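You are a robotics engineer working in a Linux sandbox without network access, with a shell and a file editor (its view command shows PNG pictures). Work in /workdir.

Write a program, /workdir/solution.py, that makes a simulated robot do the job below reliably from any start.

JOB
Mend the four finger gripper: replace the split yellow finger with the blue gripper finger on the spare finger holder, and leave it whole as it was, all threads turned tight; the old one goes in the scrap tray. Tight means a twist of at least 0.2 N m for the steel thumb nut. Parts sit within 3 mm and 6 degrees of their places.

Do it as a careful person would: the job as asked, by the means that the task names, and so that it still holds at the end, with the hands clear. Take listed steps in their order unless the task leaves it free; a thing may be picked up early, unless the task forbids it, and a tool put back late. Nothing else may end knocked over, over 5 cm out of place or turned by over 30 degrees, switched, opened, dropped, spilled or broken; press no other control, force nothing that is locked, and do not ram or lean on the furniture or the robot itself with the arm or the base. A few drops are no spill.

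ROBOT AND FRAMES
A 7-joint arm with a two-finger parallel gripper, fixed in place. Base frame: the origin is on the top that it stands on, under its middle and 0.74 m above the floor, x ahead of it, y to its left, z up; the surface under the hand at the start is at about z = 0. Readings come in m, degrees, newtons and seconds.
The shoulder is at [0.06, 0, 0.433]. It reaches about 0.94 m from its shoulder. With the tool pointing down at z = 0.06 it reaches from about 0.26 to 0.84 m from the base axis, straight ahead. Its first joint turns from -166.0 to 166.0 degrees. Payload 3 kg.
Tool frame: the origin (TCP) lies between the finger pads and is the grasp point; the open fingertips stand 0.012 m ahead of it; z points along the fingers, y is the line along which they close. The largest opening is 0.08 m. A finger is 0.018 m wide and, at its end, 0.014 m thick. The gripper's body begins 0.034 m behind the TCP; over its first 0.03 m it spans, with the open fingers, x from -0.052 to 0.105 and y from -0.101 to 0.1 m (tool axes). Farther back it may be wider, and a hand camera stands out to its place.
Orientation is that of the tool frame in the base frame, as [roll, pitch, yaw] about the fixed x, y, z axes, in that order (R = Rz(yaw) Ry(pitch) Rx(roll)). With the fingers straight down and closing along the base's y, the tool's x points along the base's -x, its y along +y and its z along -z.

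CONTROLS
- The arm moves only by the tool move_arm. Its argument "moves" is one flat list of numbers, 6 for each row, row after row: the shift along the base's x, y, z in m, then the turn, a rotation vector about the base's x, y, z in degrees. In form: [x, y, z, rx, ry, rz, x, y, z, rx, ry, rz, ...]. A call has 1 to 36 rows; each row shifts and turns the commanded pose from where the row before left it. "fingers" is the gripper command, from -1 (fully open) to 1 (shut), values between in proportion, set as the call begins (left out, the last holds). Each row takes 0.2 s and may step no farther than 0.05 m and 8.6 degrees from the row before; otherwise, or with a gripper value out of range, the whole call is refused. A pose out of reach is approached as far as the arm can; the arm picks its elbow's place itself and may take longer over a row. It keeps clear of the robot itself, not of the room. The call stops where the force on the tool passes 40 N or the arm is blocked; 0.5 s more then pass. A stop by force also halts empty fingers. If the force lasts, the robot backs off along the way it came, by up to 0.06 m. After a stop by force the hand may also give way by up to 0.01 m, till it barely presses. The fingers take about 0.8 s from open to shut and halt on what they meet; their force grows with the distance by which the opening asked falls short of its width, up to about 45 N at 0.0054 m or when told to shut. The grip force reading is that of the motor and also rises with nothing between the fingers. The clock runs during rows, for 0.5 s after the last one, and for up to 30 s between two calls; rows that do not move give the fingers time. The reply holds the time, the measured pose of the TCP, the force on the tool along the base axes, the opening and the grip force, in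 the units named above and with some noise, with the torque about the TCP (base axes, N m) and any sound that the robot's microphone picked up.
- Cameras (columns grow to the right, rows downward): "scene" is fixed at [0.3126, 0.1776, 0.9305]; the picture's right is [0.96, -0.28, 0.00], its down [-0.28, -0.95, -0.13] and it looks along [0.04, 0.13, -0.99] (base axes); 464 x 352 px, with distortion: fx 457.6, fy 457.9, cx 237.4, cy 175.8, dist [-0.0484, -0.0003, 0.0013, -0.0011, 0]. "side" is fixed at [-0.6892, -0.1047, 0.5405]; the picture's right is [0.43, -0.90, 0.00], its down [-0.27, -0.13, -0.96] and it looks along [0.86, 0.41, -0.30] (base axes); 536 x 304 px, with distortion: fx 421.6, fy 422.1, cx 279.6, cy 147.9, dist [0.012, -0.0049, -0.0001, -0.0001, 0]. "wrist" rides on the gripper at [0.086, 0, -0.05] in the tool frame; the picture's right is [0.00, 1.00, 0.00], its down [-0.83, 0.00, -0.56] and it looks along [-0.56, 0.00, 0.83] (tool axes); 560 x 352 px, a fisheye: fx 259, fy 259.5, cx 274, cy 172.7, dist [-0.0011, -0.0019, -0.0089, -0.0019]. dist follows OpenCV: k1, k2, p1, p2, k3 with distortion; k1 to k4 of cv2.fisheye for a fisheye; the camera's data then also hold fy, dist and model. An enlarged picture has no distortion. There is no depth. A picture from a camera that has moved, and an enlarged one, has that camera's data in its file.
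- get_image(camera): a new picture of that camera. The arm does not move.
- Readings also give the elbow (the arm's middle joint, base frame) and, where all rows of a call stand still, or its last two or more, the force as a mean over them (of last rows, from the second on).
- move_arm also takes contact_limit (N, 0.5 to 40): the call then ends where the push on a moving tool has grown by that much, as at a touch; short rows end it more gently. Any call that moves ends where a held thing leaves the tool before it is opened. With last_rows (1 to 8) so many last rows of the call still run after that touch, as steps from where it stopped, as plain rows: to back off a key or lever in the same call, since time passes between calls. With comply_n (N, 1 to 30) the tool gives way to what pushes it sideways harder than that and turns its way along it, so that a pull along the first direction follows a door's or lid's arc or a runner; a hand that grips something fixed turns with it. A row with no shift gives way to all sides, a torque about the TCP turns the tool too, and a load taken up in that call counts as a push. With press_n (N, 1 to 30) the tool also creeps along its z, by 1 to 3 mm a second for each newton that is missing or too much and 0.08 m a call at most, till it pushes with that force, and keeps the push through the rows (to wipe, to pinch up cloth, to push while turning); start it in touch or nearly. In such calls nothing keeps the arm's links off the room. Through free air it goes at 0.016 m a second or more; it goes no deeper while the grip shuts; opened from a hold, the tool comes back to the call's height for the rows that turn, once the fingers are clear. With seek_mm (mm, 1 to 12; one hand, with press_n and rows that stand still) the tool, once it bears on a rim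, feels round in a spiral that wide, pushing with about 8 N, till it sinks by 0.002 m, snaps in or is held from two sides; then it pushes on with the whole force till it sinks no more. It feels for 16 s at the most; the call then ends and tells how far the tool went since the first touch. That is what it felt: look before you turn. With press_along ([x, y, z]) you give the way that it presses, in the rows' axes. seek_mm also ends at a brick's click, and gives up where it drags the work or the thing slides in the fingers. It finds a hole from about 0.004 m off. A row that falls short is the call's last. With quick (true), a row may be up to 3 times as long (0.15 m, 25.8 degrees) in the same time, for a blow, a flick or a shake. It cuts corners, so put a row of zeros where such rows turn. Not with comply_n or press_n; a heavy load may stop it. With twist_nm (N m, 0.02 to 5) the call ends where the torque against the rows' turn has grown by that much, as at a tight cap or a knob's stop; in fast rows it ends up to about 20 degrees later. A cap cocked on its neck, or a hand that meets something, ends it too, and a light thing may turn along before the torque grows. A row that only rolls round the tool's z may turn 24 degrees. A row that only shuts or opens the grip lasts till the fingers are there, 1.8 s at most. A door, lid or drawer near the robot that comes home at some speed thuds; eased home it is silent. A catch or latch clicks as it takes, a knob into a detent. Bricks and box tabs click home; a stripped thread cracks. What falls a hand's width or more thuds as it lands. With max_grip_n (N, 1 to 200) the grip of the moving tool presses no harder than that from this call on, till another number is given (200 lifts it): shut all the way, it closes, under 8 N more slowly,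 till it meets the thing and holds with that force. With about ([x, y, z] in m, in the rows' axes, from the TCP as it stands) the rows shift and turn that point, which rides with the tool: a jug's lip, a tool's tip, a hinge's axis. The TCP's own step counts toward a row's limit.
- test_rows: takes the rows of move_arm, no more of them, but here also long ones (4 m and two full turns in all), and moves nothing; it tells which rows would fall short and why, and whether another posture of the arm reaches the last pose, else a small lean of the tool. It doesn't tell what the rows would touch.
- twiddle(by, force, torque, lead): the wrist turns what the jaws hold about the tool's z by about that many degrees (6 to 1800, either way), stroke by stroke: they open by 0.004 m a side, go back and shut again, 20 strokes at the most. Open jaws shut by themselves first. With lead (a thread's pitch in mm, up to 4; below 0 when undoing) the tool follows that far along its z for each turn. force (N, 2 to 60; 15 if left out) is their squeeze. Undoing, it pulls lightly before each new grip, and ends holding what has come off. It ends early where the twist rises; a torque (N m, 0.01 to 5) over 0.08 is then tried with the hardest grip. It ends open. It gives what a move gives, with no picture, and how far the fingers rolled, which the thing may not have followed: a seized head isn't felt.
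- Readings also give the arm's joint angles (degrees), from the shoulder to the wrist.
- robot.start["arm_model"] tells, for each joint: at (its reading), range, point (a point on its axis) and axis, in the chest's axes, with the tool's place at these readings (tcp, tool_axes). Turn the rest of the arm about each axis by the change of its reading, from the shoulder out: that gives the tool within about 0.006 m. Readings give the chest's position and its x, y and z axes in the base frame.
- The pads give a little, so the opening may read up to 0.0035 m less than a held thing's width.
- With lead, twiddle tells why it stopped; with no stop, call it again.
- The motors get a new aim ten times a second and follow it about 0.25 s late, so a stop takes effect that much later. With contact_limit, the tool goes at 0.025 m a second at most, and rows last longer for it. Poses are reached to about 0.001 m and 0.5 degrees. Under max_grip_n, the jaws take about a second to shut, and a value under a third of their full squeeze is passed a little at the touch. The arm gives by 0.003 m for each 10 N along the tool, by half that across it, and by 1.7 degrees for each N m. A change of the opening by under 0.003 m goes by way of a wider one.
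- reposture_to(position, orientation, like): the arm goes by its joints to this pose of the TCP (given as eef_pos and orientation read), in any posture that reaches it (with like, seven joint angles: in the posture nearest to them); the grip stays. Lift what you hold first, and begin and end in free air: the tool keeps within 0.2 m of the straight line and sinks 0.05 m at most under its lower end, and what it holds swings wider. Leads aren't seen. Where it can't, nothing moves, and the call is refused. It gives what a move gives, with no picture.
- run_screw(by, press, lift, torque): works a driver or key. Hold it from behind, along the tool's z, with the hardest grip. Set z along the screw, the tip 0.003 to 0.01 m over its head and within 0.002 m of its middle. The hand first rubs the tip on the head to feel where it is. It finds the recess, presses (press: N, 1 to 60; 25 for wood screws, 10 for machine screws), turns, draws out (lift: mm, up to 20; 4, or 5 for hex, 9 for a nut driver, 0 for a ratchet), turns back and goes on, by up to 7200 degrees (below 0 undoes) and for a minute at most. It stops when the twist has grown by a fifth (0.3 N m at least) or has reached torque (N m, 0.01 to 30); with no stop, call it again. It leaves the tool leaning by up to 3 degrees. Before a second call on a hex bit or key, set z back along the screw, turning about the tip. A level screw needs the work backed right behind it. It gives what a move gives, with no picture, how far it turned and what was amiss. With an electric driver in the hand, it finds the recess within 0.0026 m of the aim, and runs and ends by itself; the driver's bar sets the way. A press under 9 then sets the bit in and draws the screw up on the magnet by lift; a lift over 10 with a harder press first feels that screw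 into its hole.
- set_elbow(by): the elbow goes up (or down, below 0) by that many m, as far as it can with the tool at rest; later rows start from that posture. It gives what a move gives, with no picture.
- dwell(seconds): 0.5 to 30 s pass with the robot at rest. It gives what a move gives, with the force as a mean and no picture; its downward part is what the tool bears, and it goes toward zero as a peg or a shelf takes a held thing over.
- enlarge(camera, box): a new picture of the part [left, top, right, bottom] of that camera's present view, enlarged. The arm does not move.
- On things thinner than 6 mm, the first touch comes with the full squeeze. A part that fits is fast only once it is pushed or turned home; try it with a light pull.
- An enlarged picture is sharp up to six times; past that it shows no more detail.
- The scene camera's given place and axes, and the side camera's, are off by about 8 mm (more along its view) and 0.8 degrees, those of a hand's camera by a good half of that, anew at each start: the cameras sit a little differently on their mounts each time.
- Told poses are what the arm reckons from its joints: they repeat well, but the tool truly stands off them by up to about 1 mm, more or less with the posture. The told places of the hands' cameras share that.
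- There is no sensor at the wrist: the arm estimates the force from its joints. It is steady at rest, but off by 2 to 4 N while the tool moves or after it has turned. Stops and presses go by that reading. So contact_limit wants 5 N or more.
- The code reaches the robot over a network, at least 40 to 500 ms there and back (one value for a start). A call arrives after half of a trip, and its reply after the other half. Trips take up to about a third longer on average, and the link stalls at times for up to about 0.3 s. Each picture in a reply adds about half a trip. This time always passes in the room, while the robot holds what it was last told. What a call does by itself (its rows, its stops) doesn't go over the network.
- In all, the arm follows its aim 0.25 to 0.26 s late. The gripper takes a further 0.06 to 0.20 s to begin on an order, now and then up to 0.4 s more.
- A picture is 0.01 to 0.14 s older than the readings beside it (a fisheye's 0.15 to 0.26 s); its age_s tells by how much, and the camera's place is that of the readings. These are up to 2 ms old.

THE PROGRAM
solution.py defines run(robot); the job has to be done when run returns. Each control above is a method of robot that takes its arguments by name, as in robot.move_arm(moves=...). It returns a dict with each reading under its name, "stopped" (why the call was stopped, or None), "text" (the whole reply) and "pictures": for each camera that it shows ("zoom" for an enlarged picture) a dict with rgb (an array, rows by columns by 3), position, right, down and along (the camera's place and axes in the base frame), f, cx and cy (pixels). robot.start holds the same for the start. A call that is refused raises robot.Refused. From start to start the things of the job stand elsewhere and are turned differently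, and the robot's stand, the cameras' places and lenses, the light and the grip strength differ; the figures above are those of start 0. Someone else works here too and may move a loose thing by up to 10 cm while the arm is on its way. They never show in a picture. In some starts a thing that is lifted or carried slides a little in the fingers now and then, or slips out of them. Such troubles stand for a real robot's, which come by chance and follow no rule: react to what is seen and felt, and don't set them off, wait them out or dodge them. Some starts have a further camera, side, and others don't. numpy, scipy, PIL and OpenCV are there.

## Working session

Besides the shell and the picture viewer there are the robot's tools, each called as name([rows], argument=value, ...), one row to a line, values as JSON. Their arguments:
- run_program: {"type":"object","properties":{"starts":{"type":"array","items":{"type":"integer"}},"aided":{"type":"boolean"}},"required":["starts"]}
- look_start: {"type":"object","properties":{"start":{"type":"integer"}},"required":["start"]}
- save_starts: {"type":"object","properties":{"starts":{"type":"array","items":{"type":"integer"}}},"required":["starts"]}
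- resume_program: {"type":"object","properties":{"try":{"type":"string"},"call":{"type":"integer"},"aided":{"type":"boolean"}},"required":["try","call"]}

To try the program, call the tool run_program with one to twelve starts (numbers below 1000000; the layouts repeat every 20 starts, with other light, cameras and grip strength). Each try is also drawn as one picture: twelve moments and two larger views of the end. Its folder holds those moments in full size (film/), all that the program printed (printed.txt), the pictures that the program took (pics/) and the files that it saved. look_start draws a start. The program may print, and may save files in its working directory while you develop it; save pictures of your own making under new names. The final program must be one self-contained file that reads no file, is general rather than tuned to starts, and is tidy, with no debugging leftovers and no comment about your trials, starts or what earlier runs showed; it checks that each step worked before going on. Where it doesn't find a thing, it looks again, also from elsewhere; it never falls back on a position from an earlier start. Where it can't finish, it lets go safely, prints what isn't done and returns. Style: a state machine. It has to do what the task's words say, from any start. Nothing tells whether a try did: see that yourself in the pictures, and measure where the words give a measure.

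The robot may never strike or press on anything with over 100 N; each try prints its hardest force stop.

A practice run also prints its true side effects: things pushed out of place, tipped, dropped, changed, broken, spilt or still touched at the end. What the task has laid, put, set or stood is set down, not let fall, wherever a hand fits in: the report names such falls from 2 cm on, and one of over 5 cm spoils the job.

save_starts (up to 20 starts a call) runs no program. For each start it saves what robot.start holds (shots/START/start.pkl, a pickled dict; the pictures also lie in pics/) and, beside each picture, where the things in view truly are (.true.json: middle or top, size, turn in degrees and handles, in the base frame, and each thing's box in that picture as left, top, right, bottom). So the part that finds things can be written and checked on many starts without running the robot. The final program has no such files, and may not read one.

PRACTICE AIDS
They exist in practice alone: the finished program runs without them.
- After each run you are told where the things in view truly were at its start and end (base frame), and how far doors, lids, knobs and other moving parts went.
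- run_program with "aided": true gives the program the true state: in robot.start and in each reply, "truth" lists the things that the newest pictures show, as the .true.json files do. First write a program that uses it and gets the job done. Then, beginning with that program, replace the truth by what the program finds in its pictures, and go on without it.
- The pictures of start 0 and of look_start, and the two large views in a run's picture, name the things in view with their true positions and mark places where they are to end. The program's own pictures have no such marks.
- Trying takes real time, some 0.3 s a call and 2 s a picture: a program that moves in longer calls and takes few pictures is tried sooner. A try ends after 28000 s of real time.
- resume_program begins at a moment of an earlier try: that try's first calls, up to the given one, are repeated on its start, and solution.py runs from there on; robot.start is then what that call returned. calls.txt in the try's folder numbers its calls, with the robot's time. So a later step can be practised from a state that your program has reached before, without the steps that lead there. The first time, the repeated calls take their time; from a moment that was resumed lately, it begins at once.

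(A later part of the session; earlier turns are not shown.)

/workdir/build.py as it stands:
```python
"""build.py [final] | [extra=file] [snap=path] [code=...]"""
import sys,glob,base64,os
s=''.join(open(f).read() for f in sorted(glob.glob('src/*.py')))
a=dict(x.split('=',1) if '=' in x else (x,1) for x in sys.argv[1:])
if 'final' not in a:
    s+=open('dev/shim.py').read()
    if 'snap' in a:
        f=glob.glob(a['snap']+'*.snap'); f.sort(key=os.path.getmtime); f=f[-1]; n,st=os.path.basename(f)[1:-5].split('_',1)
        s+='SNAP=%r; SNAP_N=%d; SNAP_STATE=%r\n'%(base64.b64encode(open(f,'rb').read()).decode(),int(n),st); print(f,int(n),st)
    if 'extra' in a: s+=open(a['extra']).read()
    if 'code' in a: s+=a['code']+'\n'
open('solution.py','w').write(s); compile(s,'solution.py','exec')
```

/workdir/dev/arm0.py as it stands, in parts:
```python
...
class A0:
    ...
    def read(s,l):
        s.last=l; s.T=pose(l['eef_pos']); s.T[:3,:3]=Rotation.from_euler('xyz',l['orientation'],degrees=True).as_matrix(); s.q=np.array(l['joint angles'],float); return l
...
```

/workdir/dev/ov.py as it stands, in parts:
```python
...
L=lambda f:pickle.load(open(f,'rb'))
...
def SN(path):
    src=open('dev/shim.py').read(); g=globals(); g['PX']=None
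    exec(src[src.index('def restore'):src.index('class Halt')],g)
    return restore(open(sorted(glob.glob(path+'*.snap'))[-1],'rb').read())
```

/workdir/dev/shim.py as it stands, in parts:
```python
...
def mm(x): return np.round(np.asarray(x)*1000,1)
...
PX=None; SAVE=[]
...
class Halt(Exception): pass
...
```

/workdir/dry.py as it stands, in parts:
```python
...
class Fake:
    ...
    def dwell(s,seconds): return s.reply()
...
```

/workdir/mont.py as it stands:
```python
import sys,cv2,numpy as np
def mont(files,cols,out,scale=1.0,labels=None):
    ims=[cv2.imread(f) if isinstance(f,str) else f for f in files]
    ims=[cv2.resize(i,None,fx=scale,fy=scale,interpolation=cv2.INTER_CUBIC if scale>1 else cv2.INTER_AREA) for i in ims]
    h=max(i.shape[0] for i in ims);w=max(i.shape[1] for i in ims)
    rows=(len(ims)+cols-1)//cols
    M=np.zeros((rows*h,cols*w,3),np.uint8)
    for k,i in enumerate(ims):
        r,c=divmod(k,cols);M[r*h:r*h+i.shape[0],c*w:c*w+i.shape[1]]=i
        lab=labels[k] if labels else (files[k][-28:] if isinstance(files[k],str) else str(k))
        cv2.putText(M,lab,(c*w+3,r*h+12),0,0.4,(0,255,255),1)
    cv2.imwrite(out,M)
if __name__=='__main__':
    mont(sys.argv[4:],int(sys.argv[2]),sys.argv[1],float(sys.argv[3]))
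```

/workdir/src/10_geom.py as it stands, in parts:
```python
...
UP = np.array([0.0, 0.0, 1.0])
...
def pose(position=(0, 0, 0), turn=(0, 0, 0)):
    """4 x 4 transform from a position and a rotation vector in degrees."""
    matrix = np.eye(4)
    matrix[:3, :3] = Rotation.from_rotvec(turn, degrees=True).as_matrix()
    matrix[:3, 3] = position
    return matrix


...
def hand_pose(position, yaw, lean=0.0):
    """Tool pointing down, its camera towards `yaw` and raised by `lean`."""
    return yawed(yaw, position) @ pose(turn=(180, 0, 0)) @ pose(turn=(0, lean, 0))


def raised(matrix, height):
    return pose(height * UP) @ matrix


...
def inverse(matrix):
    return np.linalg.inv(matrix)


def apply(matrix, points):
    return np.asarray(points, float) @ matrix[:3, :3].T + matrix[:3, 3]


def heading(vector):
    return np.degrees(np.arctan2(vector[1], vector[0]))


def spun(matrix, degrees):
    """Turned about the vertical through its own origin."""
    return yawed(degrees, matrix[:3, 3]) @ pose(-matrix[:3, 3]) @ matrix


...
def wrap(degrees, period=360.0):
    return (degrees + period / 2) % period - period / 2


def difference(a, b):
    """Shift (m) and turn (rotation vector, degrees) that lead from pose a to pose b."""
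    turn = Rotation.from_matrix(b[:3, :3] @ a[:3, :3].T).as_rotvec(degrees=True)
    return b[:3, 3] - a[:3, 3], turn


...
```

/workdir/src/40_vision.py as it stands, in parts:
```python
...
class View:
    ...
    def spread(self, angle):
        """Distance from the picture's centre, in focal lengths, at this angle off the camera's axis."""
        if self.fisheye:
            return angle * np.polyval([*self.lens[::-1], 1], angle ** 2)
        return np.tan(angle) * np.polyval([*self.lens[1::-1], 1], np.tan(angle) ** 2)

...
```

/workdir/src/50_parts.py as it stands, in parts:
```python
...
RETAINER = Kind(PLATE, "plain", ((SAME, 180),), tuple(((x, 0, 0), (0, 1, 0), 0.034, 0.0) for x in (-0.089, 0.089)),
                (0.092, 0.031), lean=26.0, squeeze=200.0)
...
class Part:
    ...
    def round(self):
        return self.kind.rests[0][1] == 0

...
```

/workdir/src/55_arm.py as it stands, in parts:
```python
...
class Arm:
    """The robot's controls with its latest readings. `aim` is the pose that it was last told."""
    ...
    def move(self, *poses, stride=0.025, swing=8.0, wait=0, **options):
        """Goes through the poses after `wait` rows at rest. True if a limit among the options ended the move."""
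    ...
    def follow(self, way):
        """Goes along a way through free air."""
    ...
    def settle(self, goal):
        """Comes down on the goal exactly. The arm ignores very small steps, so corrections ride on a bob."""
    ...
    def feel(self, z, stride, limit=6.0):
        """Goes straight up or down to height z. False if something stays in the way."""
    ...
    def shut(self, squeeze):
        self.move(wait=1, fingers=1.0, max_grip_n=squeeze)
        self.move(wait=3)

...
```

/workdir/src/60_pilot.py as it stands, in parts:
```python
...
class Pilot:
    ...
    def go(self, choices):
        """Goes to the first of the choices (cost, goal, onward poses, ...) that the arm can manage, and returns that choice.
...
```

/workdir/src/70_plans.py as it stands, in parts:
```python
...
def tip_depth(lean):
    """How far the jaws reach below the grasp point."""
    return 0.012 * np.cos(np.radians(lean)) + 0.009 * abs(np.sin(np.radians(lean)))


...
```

View /workdir/runs/027_start2/film.png

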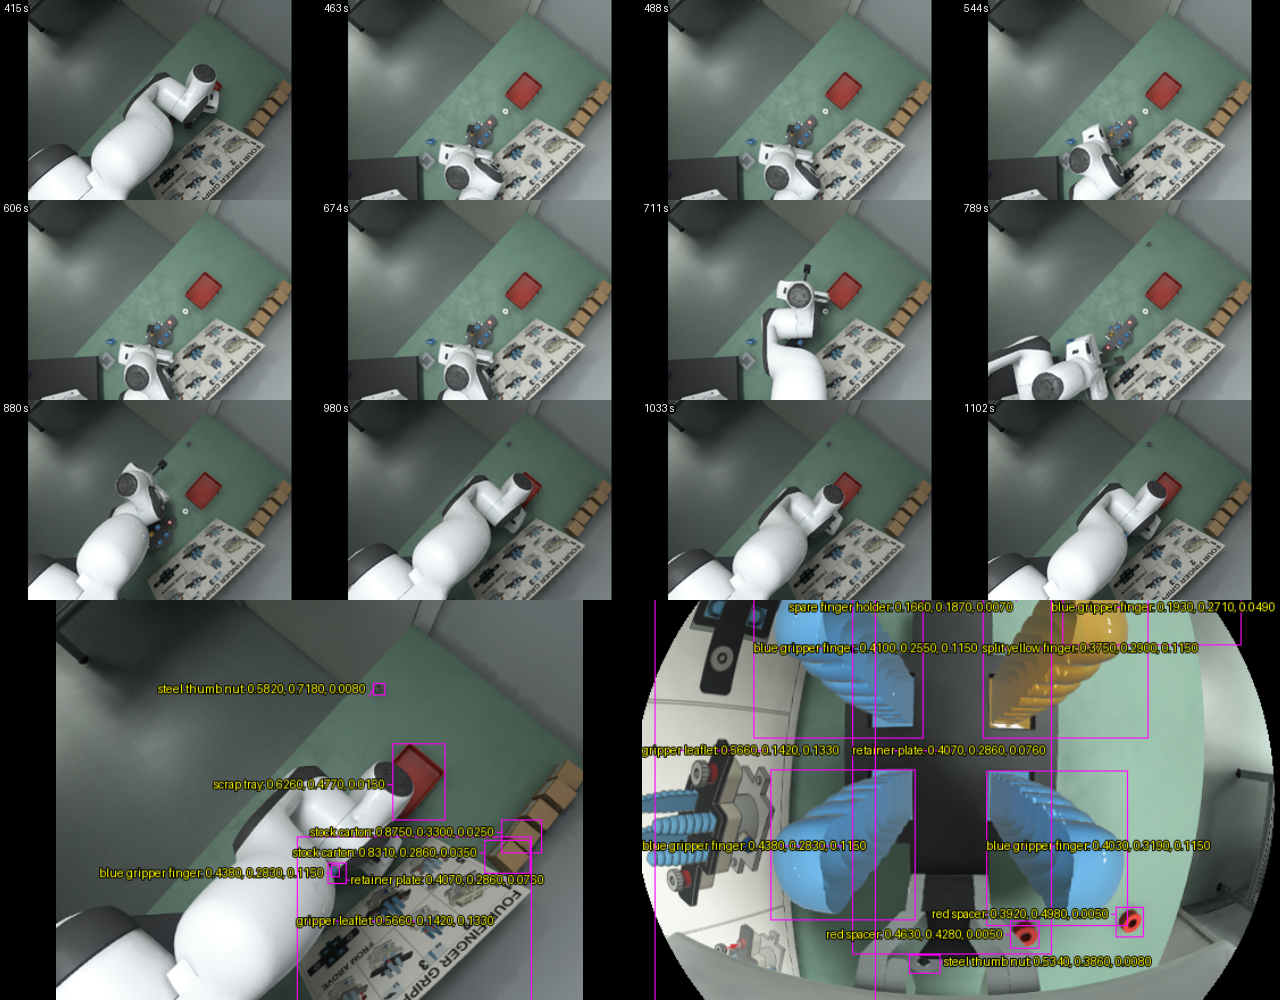

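```bash
cd /workdir && cat > dev/x2.py <<'E'

def tru(name,cam='wrist'):
    r=PX.get_image(camera=cam); return [(t['centre'][2],t['tilt']) for t in r.get('truth',[]) if name in t['name']]
def PATCH(job):
    a=job.arm; plate=[p for p in job.parts if p.kind is RETAINER][0]; B=plate.seat
    sgn=1 if apply(B,(1,0,0))[0]>B[0,3] else -1; U=sgn*B[:3,0]
    first=True
    for u0,lean,up in ((0.089,0,0.0012),(0.066,3,0.0012),(0.066,12,0.0012),(0.089,26,-0.007)):
        c=apply(B,(sgn*u0,0,0)); T=hand_pose((*c[:2],0.072+up+tip_depth(lean)),heading(B[:3,3]-c),lean)
        if first: job.pilot.go([(0,raised(T,0.09),[T])]); first=False
        else: a.feel(T[2,3]+0.09,0.004)
        a.spread(0.046); a.follow([raised(T,0.09)]); a.settle(raised(T,0.085))
        if not a.feel(T[2,3]+0.004,0.004): print('blocked',mm(a.tool[2,3]-T[2,3])); continue
        for du,dy in ((0.0013,0),(-0.0013,0),(0,1.0)):
            for dither in (0,0.0008):
                try:
                    a.aim=a.tool; a.move(raised(T,0.003),raised(T,0.003),T,T); a.shut(200); T0=a.aim; T1=spun(pose(du*U)@T0,dy)
                    steps=[pose(U*dither*np.cos(i*np.pi/2)+0.001*i*UP)@T1 for i in range(1,23)] if dither else [raised(T1,0.002),raised(T1,0.022)]
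                    stop=a.move(*steps,stride=0.004,contact_limit=25)
                    print(u0,lean,du,dy,dither,'stop',stop,mm(a.tool[2,3]-T[2,3]),a.opening,a.force,tru('retainer'))
                    a.aim=a.tool; a.move(raised(T0,0.001),stride=0.004,contact_limit=15)
                except Trouble as e: print(u0,lean,du,dy,dither,e)
                a.spread(0.046)
    print(tru('retainer')); raise Halt()
E
python3 build.py snap=runs/026_start2/s0356_choose extra=dev/x2.py
```

```text
runs/026_start2/s0356_choose.snap 356 choose
```

resume_program(try="026_start2", call=356, aided=true)

```text
start 2: the program ran to its end; ended at 1348 s after 199 calls; force stops 0; side effects: none; picture: runs/028_start2/film.png
truly, at the start (base frame, m): blue gripper finger middle [0.403, 0.318, 0.115], turned 135.0 degrees; blue gripper finger middle [0.193, 0.271, 0.049], turned -39.0 degrees; blue gripper finger middle [0.438, 0.283, 0.115], turned -45.0 degrees; blue gripper finger middle [0.41, 0.255, 0.115], turned -45.0 degrees; retainer plate middle [0.407, 0.286, 0.076], turned -135.0 degrees; red spacer middle [0.455, 0.334, 0.085], turned -135.0 degrees; red spacer middle [0.359, 0.238, 0.085], turned -135.0 degrees; steel thumb nut middle [0.455, 0.334, 0.097], turned -135.0 degrees; steel thumb nut middle [0.359, 0.238, 0.097], turned -135.0 degrees; split yellow finger middle [0.375, 0.29, 0.115], turned 135.0 degrees; mend scrap top [0.626, 0.477, 0.004], turned -135.0 degrees; spare finger holder middle [0.166, 0.187, 0.007], turned -135.0 degrees
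truly, at the end (base frame, m): blue gripper finger middle [0.403, 0.319, 0.115], turned 135.0 degrees; blue gripper finger middle [0.193, 0.271, 0.049], turned -39.0 degrees; blue gripper finger middle [0.438, 0.283, 0.115], turned -45.0 degrees; blue gripper finger middle [0.41, 0.255, 0.115], turned -45.0 degrees; retainer plate middle [0.407, 0.286, 0.076], turned -135.0 degrees; red spacer middle [0.463, 0.428, 0.005], turned -135.0 degrees; red spacer middle [0.392, 0.498, 0.005], turned -136.0 degrees; steel thumb nut middle [0.534, 0.386, 0.008], turned -74.0 degrees; steel thumb nut middle [0.582, 0.718, 0.008], turned 66.0 degrees; split yellow finger middle [0.375, 0.29, 0.115], turned 136.0 degrees; scrap tray middle [0.626, 0.477, 0.015], turned -135.0 degrees; gripper leaflet middle [0.566, 0.142, 0.133], turned -143.0 degrees; spare finger holder middle [0.166, 0.187, 0.007], turned -135.0 degrees; stock carton middle [0.831, 0.286, 0.035], turned -138.0 degrees; stock carton middle [0.875, 0.33, 0.025], turned -133.0 degrees
0.089 0 0.0013 0 0 stop False 18.6 0.0337 [-3.1 -3.9 -6.1] [(0.085, 6)]
0.089 0 0.0013 0 0.0008 stop False 19.9 0.0337 [-5.4 -4.2 -6.1] [(0.084, 6)]
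0.089 0 -0.0013 0 0 stop False 22.4 0.0337 [-0.1  0.6 -4.2] [(0.097, 1)]
0.089 0 -0.0013 0 0.0008 stop False 21.9 0.0337 [ 1.5  0.7 -2.6] [(0.091, 4)]
0.089 0 0 1.0 0 stop False 19.3 0.0337 [-2.3  1.2 -8.4] [(0.085, 6)]
0.089 0 0 1.0 0.0008 stop False 19.2 0.0337 [ 0.5  1.5 -8.8] [(0.085, 6)]
0.066 3 0.0013 0 0 stop False 21.5 0.0337 [-2.1 -1.5 -2.2] [(0.095, 1)]
0.066 3 0.0013 0 0.0008 stop False 21.4 0.0337 [ 1.7  1.2 -1.7] [(0.113, 0)]
0.066 3 -0.0013 0 0 stop False 21.5 0.0337 [-0.2 -0.6 -1.7] [(0.098, 0)]
0.066 3 -0.0013 0 0.0008 stop False 21.3 0.0337 [ 3.6  2.8 -3.5] [(0.097, 1)]
0.066 3 0 1.0 0 stop False 20.9 0.0337 [-0.3 -0.7 -3. ] [(0.095, 1)]
0.066 3 0 1.0 0.0008 stop False 20.6 0.0337 [-2.2  0.7 -2.5] [(0.094, 3)]
0.066 12 0.0013 0 0 stop False 21.9 0.0337 [-0.7 -0.2 -4.3] [(0.097, 0)]
0.066 12 0.0013 0 0.0008 stop False 21.0 0.0337 [-0.3 -0.5 -2.6] [(0.113, 1)]
0.066 12 -0.0013 0 0 stop False 22.4 0.0337 [ 0.8 -0.8 -2.5] [(0.097, 0)]
0.066 12 -0.0013 0 0.0008 stop False 22.1 0.0337 [ 1.5  3.4 -2.9] [(0.096, 1)]
0.066 12 0 1.0 0 stop False 20.5 0.0337 [ 0.8  2.1 -5. ] [(0.09, 6)]
0.066 12 0 1.0 0.0008 stop False 21.1 0.0337 [-0.8  3.1 -3.4] [(0.092, 5)]
0.089 26 0.0013 0 0 stop False 22.3 0.0337 [ 1.3 -0.5 -2. ] [(0.098, 0)]
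0.089 26 0.0013 0 0.0008 stop False 20.8 0.0337 [-3.  -2.5 -3.3] [(0.091, 4)]
0.089 26 -0.0013 0 0 stop False 21.1 0.0337 [-0.3 -0.3 -4. ] [(0.097, 0)]
0.089 26 -0.0013 0 0.0008 stop False 21.7 0.0337 [ 1.8  3.8 -4.3] [(0.095, 2)]
0.089 26 0 1.0 0 stop False 21.0 0.0337 [-1.5  1.4 -3. ] [(0.094, 2)]
0.089 26 0 1.0 0.0008 stop False 20.3 0.0337 [ 0.5  4.4 -5.1] [(0.088, 6)]
[(0.076, 0)]
halted
```

```bash
cd /workdir; awk '$1>=406 && $1<=428' runs/028_start2/moves.txt | cut -c1-190,230-300; ls runs/028_start2/pics | head -60 | tr '\n' ' '
```

```text
406 1036.5 move_arm 1 {'fingers': -0.1499999999999999} [0.4699, 0.349, 0.0896] [-180.0, -0.4, -134.5] F [0.7, -0.1, -0.1] T [0.05, -0.06, 0.09] op 0.0459 0.0 j [38.0, 36.7, 1.9, 125.3, -3.8,
407 1042.1 move_arm 23 {'contact_limit': 6.0} [0.4698, 0.3493, 0.1791] [-180.0, -0.4, -134.5] F [0.4, -0.1, 0.2] T [0.12, 0.27, -0.23] op 0.0459 0.0 j [36.8, 23.6, 3.4, 129.0, -3.0, 27.8, -3
408 1043.4 move_arm 1 {'fingers': -0.1499999999999999} [0.4699, 0.3493, 0.179] [-180.0, -0.4, -134.5] F [0.2, 0.2, 0.3] T [0.1, 0.27, -0.13] op 0.0459 0.1 j [36.8, 23.6, 3.4, 129.0, -3.0, 27
409 1045.0 move_arm 2 {} [0.4533, 0.3325, 0.1749] [179.9, -2.5, -134.4] F [0.5, -0.3, 0.8] T [0.11, 0.24, -0.13] op 0.0459 0.0 j [36.5, 22.0, 3.4, 132.2, -3.0, 28.4, -3.2]  
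410 1046.8 move_arm 4 {} [0.4537, 0.3331, 0.1713] [179.9, -3.3, -135.0] F [-0.2, 0.0, 2.1] T [-0.07, 0.07, 0.06] op 0.0459 0.0 j [36.7, 22.8, 3.3, 131.4, -3.0, 29.2, -2.7]  
411 1048.7 move_arm 4 {} [0.4536, 0.3331, 0.1705] [-179.8, -2.9, -135.0] F [0.3, -0.5, 2.1] T [0.17, 0.03, 0.02] op 0.0459 0.1 j [37.0, 22.8, 3.0, 131.7, -3.5, 28.5, -2.1]  
412 1054.0 move_arm 21 {'contact_limit': 6.0} [0.4532, 0.3334, 0.0893] [-179.8, -2.9, -135.0] F [0.2, 1.9, -1.7] T [-0.19, -0.18, -0.24] op 0.0459 0.0 j [37.8, 35.0, 2.0, 128.3, -5.0, 19.7, 
413 1055.8 move_arm 4 {} [0.4533, 0.3333, 0.086] [-179.8, -2.9, -134.5] F [0.4, 2.3, -1.1] T [-0.35, 0.1, -0.03] op 0.0459 0.0 j [37.7, 35.5, 2.0, 128.1, -5.2, 19.4, -1.2]  
414 1058.0 move_arm 1 {'fingers': 1.0, 'max_grip_n': 200} [0.4536, 0.3327, 0.0861] [179.8, -3.2, -134.6] F [0.0, 1.7, -1.6] T [-0.37, 0.12, -0.05] op 0.0337 40.4 j [37.1, 35.6, 2.5, 127.9, -
415 1059.6 move_arm 3 {} [0.4536, 0.3326, 0.0861] [179.8, -3.2, -134.6] F [0.0, 1.5, -1.6] T [-0.39, 0.18, -0.05] op 0.0337 40.1 j [37.1, 35.6, 2.5, 127.9, -4.8, 19.8, -1.6]  
416 1061.9 move_arm 6 {'contact_limit': 25} [0.4538, 0.3332, 0.1072] [179.8, -3.1, -134.7] F [-2.1, -1.5, -2.2] T [0.32, -0.24, -0.16] op 0.0337 41.2 j [36.8, 32.3, 2.9, 129.1, -4.6, 21.7, -
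418 1064.7 move_arm 6 {'contact_limit': 15} [0.4541, 0.3331, 0.102] [-179.9, -3.0, -134.9] F [-2.3, -2.4, 2.2] T [0.16, 0.08, 0.11] op 0.0337 40.9 j [37.2, 33.1, 2.4, 128.8, -4.9, 21.1, -1.2ol changed by as much as was aske 
419 1066.2 move_arm 1 {'fingers': -0.1499999999999999} [0.4542, 0.3343, 0.1019] [-179.9, -3.0, -134.8] F [-0.1, -0.7, -0.3] T [0.13, 0.24, 0.11] op 0.0455 0.0 j [37.3, 33.2, 2.5, 128.7, -4.9
420 1068.1 move_arm 4 {} [0.453, 0.333, 0.0856] [-179.9, -3.0, -134.8] F [-0.2, -1.6, 0.5] T [0.04, 0.13, 0.07] op 0.0455 0.1 j [37.5, 35.6, 2.2, 128.1, -5.2, 19.4, -0.9]  
421 1070.0 move_arm 1 {'fingers': 1.0, 'max_grip_n': 200} [0.4531, 0.333, 0.0857] [-179.9, -2.9, -134.8] F [0.1, -1.3, 0.5] T [-0.03, 0.09, 0.08] op 0.0337 41.3 j [37.5, 35.5, 2.2, 128.1, -5
422 1071.6 move_arm 3 {} [0.4531, 0.333, 0.0857] [-179.9, -2.9, -134.8] F [-1.2, -1.0, 1.0] T [0.29, 0.04, 0.04] op 0.0337 41.1 j [37.4, 35.5, 2.2, 128.2, -5.2, 19.2, -0.9]  
423 1077.0 move_arm 22 {'contact_limit': 25} [0.4538, 0.333, 0.1071] [-179.9, -2.8, -134.8] F [1.7, 1.2, -1.7] T [-0.13, 0.08, -0.04] op 0.0337 41.1 j [37.1, 32.2, 2.6, 129.4, -5.0, 21.2, -1
425 1079.8 move_arm 6 {'contact_limit': 15} [0.4533, 0.3328, 0.1003] [179.8, -2.9, -134.9] F [-1.6, -1.2, -3.0] T [0.26, -0.18, 0.08] op 0.0337 40.8 j [36.6, 33.3, 3.0, 128.9, -4.8, 20.8, -1tool changed by as much as was aske 
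426 1081.8 move_arm 1 {'fingers': -0.1499999999999999} [0.4534, 0.3327, 0.1004] [179.8, -2.9, -134.9] F [-0.9, -0.2, -1.0] T [0.03, -0.07, 0.09] op 0.0459 0.1 j [36.6, 33.3, 3.0, 128.9, -4.8
427 1083.7 move_arm 4 {} [0.4538, 0.333, 0.0854] [180.0, -3.3, -134.6] F [-0.9, -0.4, -1.5] T [0.05, -0.19, 0.16] op 0.0459 0.1 j [37.1, 35.7, 2.5, 127.8, -5.3, 19.8, -1.2]  
428 1085.7 move_arm 1 {'fingers': 1.0, 'max_grip_n': 200} [0.4537, 0.333, 0.0854] [180.0, -3.3, -134.6] F [-0.8, 0.0, -1.4] T [-0.03, -0.11, 0.21] op 0.0337 41.0 j [37.1, 35.7, 2.5, 127.8, -
414_zoom.json 414_zoom.png 427_wrist.json 427_wrist.png 434_wrist.json 434_wrist.png 442_wrist.json 442_wrist.png 449_wrist.json 449_wrist.png 456_wrist.json 456_wrist.png 463_wrist.json 463_wrist.png 477_wrist.json 477_wrist.png 484_wrist.json 484_wrist.png 492_wrist.json 492_wrist.png 499_wrist.json 499_wrist.png 506_wrist.json 506_wrist.png 513_wrist.json 513_wrist.png 529_wrist.json 529_wrist.png 536_wrist.json 536_wrist.png 543_wrist.json 543_wrist.png 551_wrist.json 551_wrist.png 558_wrist.json 558_wrist.png 565_wrist.json 565_wrist.png 580_wrist.json 580_wrist.png 588_wrist.json 588_wrist.png 595_wrist.json 595_wrist.png 602_wrist.json 602_wrist.png 609_wrist.json 609_wrist.png 617_wrist.json 617_wrist.png 620_wrist.json 620_wrist.png 
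```

```bash
cd /workdir && grep -n "get_image" runs/028_start2/calls.txt | tail -26 | head -12; python3 - <<'E'
import cv2,numpy as np
ims=[cv2.imread(f'runs/028_start2/pics/{n}_wrist.png') for n in (477,484,492,499)]
cv2.imwrite('v/a.png',cv2.resize(np.vstack([np.hstack(ims[:2]),np.hstack(ims[2:])]),None,fx=1.5,fy=1.5,interpolation=cv2.INTER_CUBIC))
E
grep -c . runs/028_start2/moves.txt; grep "'contact_limit': 15" runs/028_start2/moves.txt | cut -c1-130
```

```text
346:346 907.7 s get_image
369:369 960.8 s get_image
376:376 976.4 s get_image
383:383 988.9 s get_image
390:390 1004.6 s get_image
397:397 1016.5 s get_image
404:404 1032.3 s get_image
417:417 1062.5 s get_image
424:424 1077.5 s get_image
431:431 1090.3 s get_image
438:438 1105.6 s get_image
445:445 1117.9 s get_image
174
370 963.0 move_arm 5 {'contact_limit': 15} [0.4697, 0.3493, 0.0886] [-179.8, -0.6, -134.9] F [-5.2, -4.1, 2.4] T [-0.33, 0.3, -0.0
377 978.8 move_arm 5 {'contact_limit': 15} [0.4714, 0.3512, 0.09] [-179.8, 0.2, -134.6] F [0.8, -0.1, 1.1] T [0.02, 0.05, -0.14] o
384 991.4 move_arm 6 {'contact_limit': 15} [0.4696, 0.3495, 0.0862] [-179.8, -0.2, -135.0] F [0.5, 1.0, -1.3] T [0.08, 0.01, 0.25]
391 1007.1 move_arm 6 {'contact_limit': 15} [0.4685, 0.3489, 0.0872] [179.9, -0.6, -134.5] F [-0.8, 1.7, 1.0] T [-0.16, 0.05, 0.16
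398 1018.8 move_arm 5 {'contact_limit': 15} [0.4703, 0.35, 0.0896] [179.9, -0.3, -134.4] F [-0.6, 0.8, 1.7] T [-0.12, 0.23, 0.03] 
405 1034.5 move_arm 5 {'contact_limit': 15} [0.4702, 0.3491, 0.0898] [-180.0, -0.4, -134.6] F [-1.3, 1.4, 0.9] T [-0.06, 0.16, -0.
418 1064.7 move_arm 6 {'contact_limit': 15} [0.4541, 0.3331, 0.102] [-179.9, -3.0, -134.9] F [-2.3, -2.4, 2.2] T [0.16, 0.08, 0.11
425 1079.8 move_arm 6 {'contact_limit': 15} [0.4533, 0.3328, 0.1003] [179.8, -2.9, -134.9] F [-1.6, -1.2, -3.0] T [0.26, -0.18, 0.
432 1092.8 move_arm 6 {'contact_limit': 15} [0.4541, 0.3324, 0.087] [-180.0, -3.1, -134.6] F [-0.8, -0.1, -0.8] T [-0.03, -0.13, -
439 1108.1 move_arm 6 {'contact_limit': 15} [0.4527, 0.3327, 0.0863] [-179.9, -3.3, -134.9] F [-0.3, 0.9, -0.9] T [0.11, -0.24, -0
446 1120.2 move_arm 5 {'contact_limit': 15} [0.4539, 0.3333, 0.0879] [-179.9, -2.9, -134.5] F [1.5, 3.5, -0.4] T [0.27, -0.01, -0.
453 1135.1 move_arm 5 {'contact_limit': 15} [0.4537, 0.3328, 0.0885] [-179.6, -3.5, -134.5] F [2.3, 3.1, 1.3] T [-0.25, -0.03, 0.0
468 1169.5 move_arm 6 {'contact_limit': 15} [0.4536, 0.3339, 0.103] [-179.9, -12.0, -134.7] F [-1.0, -0.4, 1.7] T [0.27, -0.15, 0.
475 1185.2 move_arm 6 {'contact_limit': 15} [0.453, 0.333, 0.088] [-179.7, -11.9, -135.2] F [-0.1, 1.1, -1.0] T [-0.1, -0.29, 0.02
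482 1197.3 move_arm 6 {'contact_limit': 15} [0.4538, 0.3327, 0.0874] [179.8, -12.2, -135.1] F [-0.9, 0.1, -1.7] T [0.0, -0.18, -0.
489 1212.6 move_arm 6 {'contact_limit': 15} [0.4527, 0.3322, 0.0873] [179.8, -12.2, -134.8] F [0.9, -0.1, -0.6] T [0.19, -0.13, 0.
496 1225.3 move_arm 5 {'contact_limit': 15} [0.4543, 0.3332, 0.0898] [179.9, -12.5, -134.7] F [-0.9, 2.2, 0.9] T [0.08, -0.08, 0.1
503 1240.8 move_arm 6 {'contact_limit': 15} [0.4535, 0.3329, 0.0895] [-179.8, -12.7, -134.7] F [0.7, 3.6, 1.2] T [-0.22, 0.2, -0.1
518 1273.5 move_arm 6 {'contact_limit': 15} [0.4701, 0.3504, 0.0949] [179.8, -26.2, -135.0] F [-1.1, 0.4, -1.2] T [0.16, -0.28, -0
525 1289.0 move_arm 5 {'contact_limit': 15} [0.4692, 0.3492, 0.0819] [179.8, -27.0, -134.7] F [-4.4, -2.9, 1.6] T [-0.11, -0.08, 0
532 1302.1 move_arm 6 {'contact_limit': 15} [0.4698, 0.3497, 0.0809] [179.8, -25.8, -134.7] F [1.6, -0.1, 1.1] T [0.1, 0.25, 0.04]
539 1318.0 move_arm 6 {'contact_limit': 15} [0.469, 0.3482, 0.0814] [-179.9, -26.5, -134.9] F [1.2, 2.3, 1.2] T [0.02, -0.16, -0.3
546 1330.2 move_arm 6 {'contact_limit': 15} [0.4699, 0.3495, 0.0817] [180.0, -26.8, -134.7] F [1.0, 0.6, 0.1] T [-0.05, 0.36, -0.1
553 1345.7 move_arm 5 {'contact_limit': 15} [0.4702, 0.3488, 0.0831] [180.0, -27.1, -134.8] F [-0.1, 2.4, 3.2] T [-0.17, 0.0, -0.3
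```

View /workdir/v/a.png

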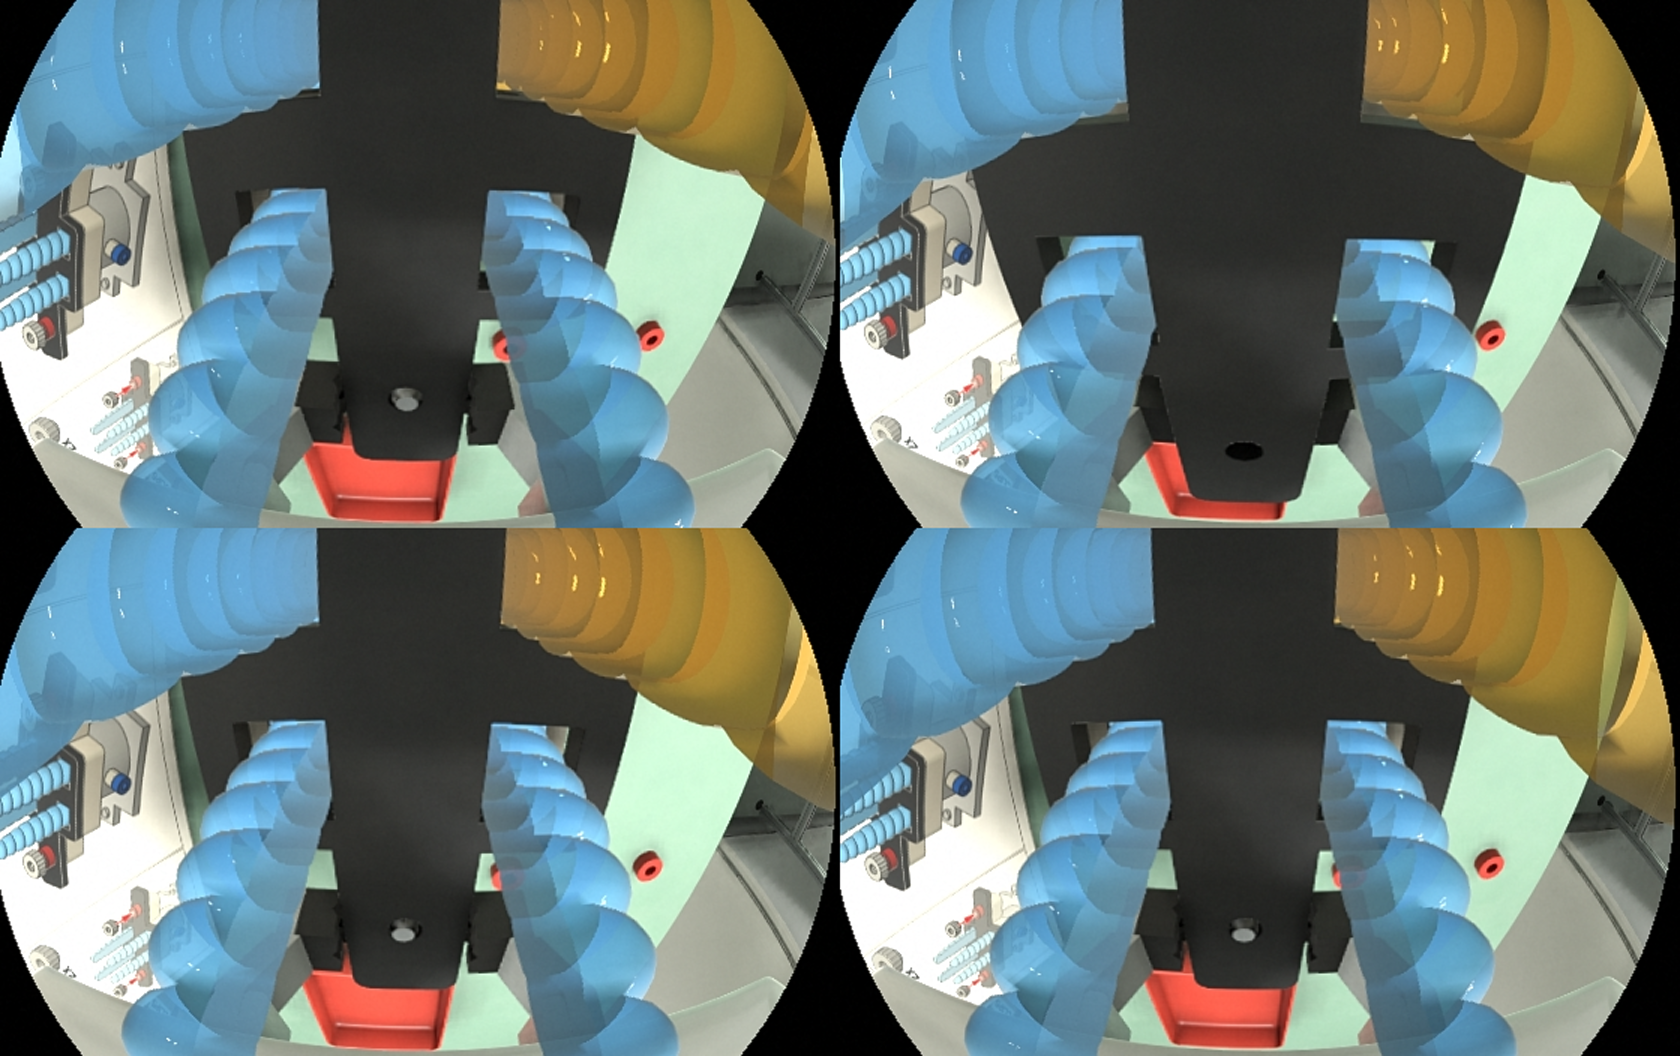

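```bash
cd /workdir && awk '$1>=315 && $1<=351' runs/026_start2/moves.txt | cut -c1-175; cat > t29.py <<'E'
exec(open('dev/ov.py').read())
j=SN('runs/026_start2/s0356_choose'); print(j.eyes.base); 
nom=inverse(pose()) 
st=L('shots/2/start.pkl'); a=Arm(type('R',(),dict(start=st))()); print(difference(a.mount,j.arm.mount), inverse(a.mount)@j.arm.mount)
for p in j.parts: print(p.name,p.seat[:3,3],p.place[:3,3])
for n in ('0320_carry','0328_release','0343_carry','0351_release'):
    j=SN('runs/026_start2/s'+n); print(n,(j.arm.tool@j.pilot.grasp)[:3,3],j.arm.tool[:3,3])
E
python3 t29.py; grep -i calib runs/023_start2/printed.txt
```

```text
316 837.9 move_arm 3 {} [0.3589, 0.2393, 0.1287] [180.0, -17.1, 45.3] F [-1.2, 1.6, 0.7] T [-0.22, 0.0, -0.14] op 0.034 0.1 j [-2.4, 26.0, 26.2, 144.1, -131.0, 5.3, -74.9]  
317 841.2 move_arm 11 {'contact_limit': 6.0} [0.3591, 0.2382, 0.0968] [180.0, -17.1, 45.4] F [0.8, -0.1, -0.5] T [-0.1, -0.14, -0.01] op 0.034 0.0 j [-4.5, 33.0, 27.9, 141.9, 
318 843.5 move_arm 1 {'fingers': 1.0, 'max_grip_n': 30.0} [0.359, 0.2382, 0.0969] [180.0, -17.1, 45.4] F [0.6, -0.2, -0.6] T [-0.05, -0.1, 0.01] op 0.0191 24.5 j [-4.5, 33.0, 
319 845.2 move_arm 3 {} [0.359, 0.2382, 0.0969] [180.0, -17.1, 45.4] F [0.5, -0.1, -0.6] T [-0.08, -0.17, 0.0] op 0.0191 24.7 j [-4.5, 33.0, 27.9, 141.9, -136.0, 9.9, -72.4]  
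320 848.1 move_arm 9 {'contact_limit': 10} [0.3588, 0.2382, 0.1307] [180.0, -17.1, 45.3] F [-0.4, -0.7, -0.9] T [0.31, 0.13, 0.05] op 0.0191 24.0 j [-2.3, 25.6, 26.1, 144.3, -
321 854.9 move_arm 24 {} [0.3927, 0.4985, 0.1347] [-180.0, -16.9, 45.5] F [-0.7, -0.8, -0.9] T [0.12, 0.02, -0.01] op 0.0191 24.5 j [32.8, 38.4, 18.2, 119.5, -60.8, 12.8, -121
322 856.4 dwell 0 {'seconds': 0.5} [0.3927, 0.4984, 0.1347] [-180.0, -16.9, 45.5] F [-0.6, -0.8, -0.6] T [0.12, 0.06, -0.03] op 0.0191 24.8 j [32.7, 38.4, 18.2, 119.5, -60.7, 
325 860.4 move_arm 6 {} [0.3913, 0.4973, 0.045] [-179.8, -19.4, 44.9] F [-0.4, 0.3, -0.2] T [0.04, 0.0, 0.1] op 0.0191 24.0 j [46.0, 50.9, 2.6, 109.3, -79.2, 2.6, -99.0]  
326 863.2 move_arm 9 {'contact_limit': 6.0} [0.3916, 0.4978, 0.0197] [-179.8, -19.4, 44.9] F [-1.0, -0.2, 0.0] T [-0.01, -0.04, 0.0] op 0.0191 24.5 j [49.2, 54.9, -1.0, 105.7,
327 865.5 move_arm 10 {'contact_limit': 6.0} [0.3916, 0.498, 0.0174] [-179.8, -19.4, 44.9] F [-0.7, -0.2, 1.2] T [0.04, 0.05, -0.15] op 0.0191 24.6 j [49.4, 55.4, -1.2, 105.3,
328 867.5 move_arm 8 {'contact_limit': 6.0} [0.3919, 0.4981, 0.0171] [-179.8, -19.4, 44.9] F [0.8, -0.1, 0.2] T [-0.05, 0.09, 0.18] op 0.0191 24.6 j [49.4, 55.4, -1.2, 105.2, 
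329 869.1 move_arm 1 {'fingers': 0.1499999999999999} [0.3919, 0.4981, 0.017] [-179.8, -19.4, 44.9] F [0.6, -0.3, 0.0] T [-0.02, 0.02, 0.24] op 0.034 0.0 j [49.4, 55.4, -1.2, 1
330 871.7 move_arm 8 {'contact_limit': 8} [0.3917, 0.4977, 0.0465] [-179.8, -19.4, 44.9] F [0.6, -0.5, -2.0] T [0.08, -0.08, 0.16] op 0.034 0.0 j [46.6, 50.7, 1.9, 109.5, -78.
331 873.8 move_arm 5 {} [0.391, 0.4978, 0.1338] [-179.8, -19.4, 44.9] F [0.8, -1.0, -0.7] T [0.1, 0.05, 0.01] op 0.034 0.0 j [36.8, 37.8, 13.4, 119.6, -66.0, 9.1, -114.6]  
332 875.5 dwell 0 {'seconds': 0.5} [0.3911, 0.4979, 0.1337] [-179.8, -19.4, 44.9] F [0.9, -0.9, -0.8] T [0.16, 0.07, 0.09] op 0.034 0.1 j [36.8, 37.9, 13.4, 119.6, -66.1, 9.1,
334 885.9 move_arm 35 {} [0.455, 0.3345, 0.1448] [179.9, -17.2, -134.4] F [1.1, -4.5, -0.9] T [0.26, 0.16, -0.17] op 0.034 0.1 j [40.1, 30.9, 0.5, 119.5, -2.3, 46.7, -3.2]  
335 887.2 move_arm 1 {'fingers': 0.1499999999999999} [0.455, 0.3345, 0.1447] [179.9, -17.2, -134.4] F [1.0, -4.5, -0.9] T [0.2, 0.17, -0.18] op 0.034 0.0 j [40.1, 30.9, 0.5, 1
336 888.9 dwell 0 {'seconds': 0.5} [0.455, 0.3345, 0.1447] [179.9, -17.2, -134.4] F [1.1, -4.5, -0.9] T [0.2, 0.2, -0.15] op 0.034 0.0 j [40.1, 30.9, 0.5, 119.5, -2.3, 46.8, -
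339 892.2 move_arm 3 {} [0.4547, 0.3343, 0.1295] [-179.7, -16.8, -135.0] F [2.3, -4.1, -1.1] T [0.36, 0.27, -0.13] op 0.034 0.0 j [40.3, 32.8, 0.3, 119.4, -2.5, 44.7, -2.4]  
340 895.5 move_arm 11 {'contact_limit': 6.0} [0.4547, 0.334, 0.098] [-179.7, -16.9, -135.0] F [-0.2, -0.7, -0.5] T [-0.32, -0.11, -0.03] op 0.034 0.1 j [40.2, 37.1, 0.3, 118.1
341 897.4 move_arm 1 {'fingers': 1.0, 'max_grip_n': 30.0} [0.4546, 0.334, 0.0981] [-179.7, -16.8, -135.0] F [-0.1, -1.0, -0.3] T [-0.29, -0.11, -0.04] op 0.0188 26.8 j [40.2, 
342 899.0 move_arm 3 {} [0.4546, 0.334, 0.0981] [-179.7, -16.8, -135.0] F [0.0, -0.9, -0.2] T [-0.36, -0.11, -0.1] op 0.0188 26.9 j [40.2, 37.0, 0.3, 118.1, -2.7, 41.7, -2.2] 
343 901.9 move_arm 9 {'contact_limit': 10} [0.4547, 0.3346, 0.132] [-179.7, -16.9, -135.0] F [-0.3, 0.5, -0.1] T [0.47, 0.1, 0.01] op 0.0188 27.5 j [41.5, 32.5, -0.8, 119.4, -
344 905.6 move_arm 11 {} [0.4629, 0.4269, 0.1349] [-179.7, -16.8, -135.0] F [-0.1, 1.3, -0.8] T [0.15, 0.16, 0.16] op 0.0188 26.7 j [45.3, 40.7, 1.4, 102.9, -1.0, 53.2, 2.2]  
345 907.2 dwell 0 {'seconds': 0.5} [0.463, 0.4269, 0.1348] [-179.7, -16.8, -135.0] F [0.1, 1.4, -0.7] T [0.17, 0.17, 0.04] op 0.0188 27.5 j [45.3, 40.7, 1.4, 102.9, -1.0, 53.2
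348 911.1 move_arm 6 {} [0.4631, 0.4276, 0.0479] [-180.0, -19.1, -134.9] F [-1.3, 0.7, 0.7] T [0.24, 0.15, 0.21] op 0.0188 27.9 j [45.0, 53.0, 1.7, 95.6, -1.3, 50.4, 2.1]  
349 913.9 move_arm 9 {'contact_limit': 6.0} [0.4632, 0.4278, 0.0221] [-180.0, -19.1, -134.9] F [0.8, -0.1, -1.1] T [0.03, 0.15, -0.06] op 0.0188 27.2 j [45.0, 56.6, 1.7, 93.4,
350 916.4 move_arm 11 {'contact_limit': 6.0} [0.4633, 0.4278, 0.0185] [-180.0, -19.1, -134.9] F [-0.1, 0.4, 1.6] T [-0.08, -0.28, 0.21] op 0.0188 27.6 j [45.0, 57.2, 1.7, 93.0
351 918.5 move_arm 8 {'contact_limit': 6.0} [0.4636, 0.428, 0.0184] [-180.0, -19.1, -134.9] F [-0.3, 0.1, 0.6] T [0.05, -0.1, -0.17] op 0.0188 27.7 j [44.9, 57.2, 1.8, 92.9, -
[[ 0.705  -0.7093  0.      0.4068]
 [ 0.7093  0.705   0.      0.2862]
 [ 0.      0.      1.     -0.0001]
 [ 0.      0.      0.      1.    ]]
(array([ 0.0014,  0.0008, -0.005 ]), array([ 0.3205, -0.2862, -0.7535])) [[ 0.9999  0.014   0.0028  0.0008]
 [-0.014   0.9999  0.005   0.0017]
 [-0.0027 -0.005   1.     -0.0049]
 [ 0.      0.      0.      1.    ]]
split yellow finger [0.375  0.2896 0.0659] [0.375  0.2896 0.0659]
spare blue finger [0.375  0.2896 0.0659] [0.193  0.271  0.0011]
blue finger [0.4105 0.2544 0.0659] [0.4105 0.2544 0.0659]
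blue finger [0.4387 0.2827 0.0659] [0.4387 0.2827 0.0659]
blue finger [0.4032 0.318  0.0659] [0.4032 0.318  0.0659]
retainer plate [0.4068 0.2862 0.0759] [0.4068 0.2862 0.0759]
far spacer [0.4548 0.3344 0.0849] [0.4643 0.4288 0.0049]
near spacer [0.3589 0.238  0.0849] [0.3919 0.498  0.0049]
near thumb nut [0.3589 0.238  0.0974] [0.4355 0.463  0.0115]
far thumb nut [0.4548 0.3344 0.0974] [0.5337 0.3865 0.0074]
0320_carry [0.3584 0.2386 0.1202] [0.3588 0.2382 0.1307]
0328_release [0.3922 0.4984 0.006 ] [0.3919 0.4981 0.0171]
0343_carry [0.4545 0.3351 0.1207] [0.4547 0.3346 0.132 ]
0351_release [0.4638 0.4283 0.0058] [0.4636 0.428  0.0184]
   fit calibrate [18, 21, 24, 27] q 0.90 [ 1.9  4.9 -0.1] [0. 0. 0.]
   fit calibrate [18, 21, 24, 27] q 0.89 [0. 0. 0.] [0.  0.  0.1]
```

```bash
cd /workdir && cat > dev/x3.py <<'E'

def PATCH(job):
    a=job.arm
    def loosen():
        mid=a.aim; nut=job.part
        def rd(tag):
            T=[PX.dwell(seconds=0.5)['ft_torque'][2] for _ in range(2)]; print(tag,'yaw %.1f'%wrap(heading(a.tool[:3,0])-heading(mid[:3,0])),'aim %.1f'%wrap(heading(a.aim[:3,0])-heading(mid[:3,0])),'Tz',a.torque[2],T,'op',a.opening,mm(a.tool[:3,3]-mid[:3,3]))
        a.move(spun(mid,-25),wait=1,fingers=0.135); rd('open'); a.shut(30); rd('shut')
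        for y in (-23,-21,-19,-16,-12,-6,0,10,25): a.move(spun(mid,y),swing=2); rd('ccw')
        for y in (15,0,-6,-12,-16,-19,-22,-24,-26,-28,-30,-32):
            a.move(spun(mid,y),swing=2); rd('cw')
            if a.torque[2]>0.9: break
        a.spread(0.0346); rd('open')
        for swing in (8,4):
            a.move(spun(mid,-20),wait=1,fingers=0.135); a.move(spun(mid,20),wait=1,fingers=1.0,max_grip_n=30); rd('undone')
            s=a.move(spun(mid,-32),swing=swing,twist_nm=0.35); rd('twist stop %s'%s); a.spread(0.0346); rd('open')
        for swing in (12.5,20,25):
            for y in (-30,30):
                t=PX.t; a.move(spun(mid,y),swing=swing,quick=True); print('quick',swing,PX.t-t,mm(a.tool[:3,3]-mid[:3,3]),np.round(difference(a.tool,a.aim)[1],1))
        raise Halt()
    job.loosen=loosen
E
python3 build.py snap=runs/023_start2/s0039_choose extra=dev/x3.py
```

```text
runs/023_start2/s0039_choose.snap 39 choose
```

resume_program(try="023_start2", call=39)

```text
start 2: the program ran to its end; ended at 96 s after 0 calls; force stops 0; side effects: none; picture: runs/029_start2/film.png
truly, at the start (base frame, m): blue gripper finger middle [0.403, 0.318, 0.115], turned 135.0 degrees; blue gripper finger middle [0.193, 0.271, 0.049], turned -39.0 degrees; blue gripper finger middle [0.438, 0.283, 0.115], turned -45.0 degrees; blue gripper finger middle [0.41, 0.255, 0.115], turned -45.0 degrees; retainer plate middle [0.407, 0.286, 0.076], turned -135.0 degrees; red spacer middle [0.455, 0.334, 0.085], turned -135.0 degrees; red spacer middle [0.359, 0.238, 0.085], turned -135.0 degrees; steel thumb nut middle [0.455, 0.334, 0.097], turned -135.0 degrees; steel thumb nut middle [0.359, 0.238, 0.097], turned -135.0 degrees; split yellow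 finger middle [0.375, 0.29, 0.115], turned 135.0 degrees; mend scrap top [0.626, 0.477, 0.004], turned -135.0 degrees; spare finger holder middle [0.166, 0.187, 0.007], turned -135.0 degrees
truly, at the end (base frame, m): blue gripper finger middle [0.403, 0.318, 0.115], turned 135.0 degrees; blue gripper finger middle [0.193, 0.271, 0.049], turned -39.0 degrees; blue gripper finger middle [0.438, 0.283, 0.115], turned -45.0 degrees; blue gripper finger middle [0.41, 0.255, 0.115], turned -45.0 degrees; retainer plate middle [0.407, 0.286, 0.076], turned -135.0 degrees; red spacer middle [0.359, 0.238, 0.085], turned -135.0 degrees; steel thumb nut middle [0.455, 0.334, 0.097], turned -135.0 degrees; steel thumb nut middle [0.359, 0.238, 0.097], turned -135.0 degrees; split yellow finger middle [0.375, 0.29, 0.115], turned 135.0 degrees; mend scrap top [0.626, 0.477, 0.004], turned -135.0 degrees; spare finger holder middle [0.166, 0.187, 0.007], turned -135.0 degrees; gripper leaflet middle [0.566, 0.142, 0.133], turned -143.0 degrees
Traceback (most recent call last):
  File "solution.py", line 1740, in run
    job=restore(base64.b64decode(SNAP)); PX.__dict__['n']=SNAP_N; PATCH(job); job.run(getattr(job,SNAP_STATE))
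                                                                              ~~~~~~~^^^^^^^^^^^^^^^^^^^^^^^^^
  File "solution.py", line 1386, in run
    state = state()
  File "solution.py", line 1728, in g
    snapshot(self,name)
    ~~~~~~~~^^^^^^^^^^^
  File "solution.py", line 1709, in snapshot
    seen=set(); import zlib; open('s%04d_%s.snap'%(PX.n,name),'wb').write(zlib.compress(pickle.dumps(enc(job))))
                                                                                        ~~~~~~~~~~~~^^^^^^^^^^
AttributeError: Can't get local object 'PATCH.<locals>.loosen'
```

```bash
cd /workdir && sed -i 's/    job.loosen=loosen/    Job.loosen=lambda self: loosen()/' dev/x3.py && python3 build.py snap=runs/023_start2/s0039_choose extra=dev/x3.py
```

```text
runs/023_start2/s0039_choose.snap 39 choose
```

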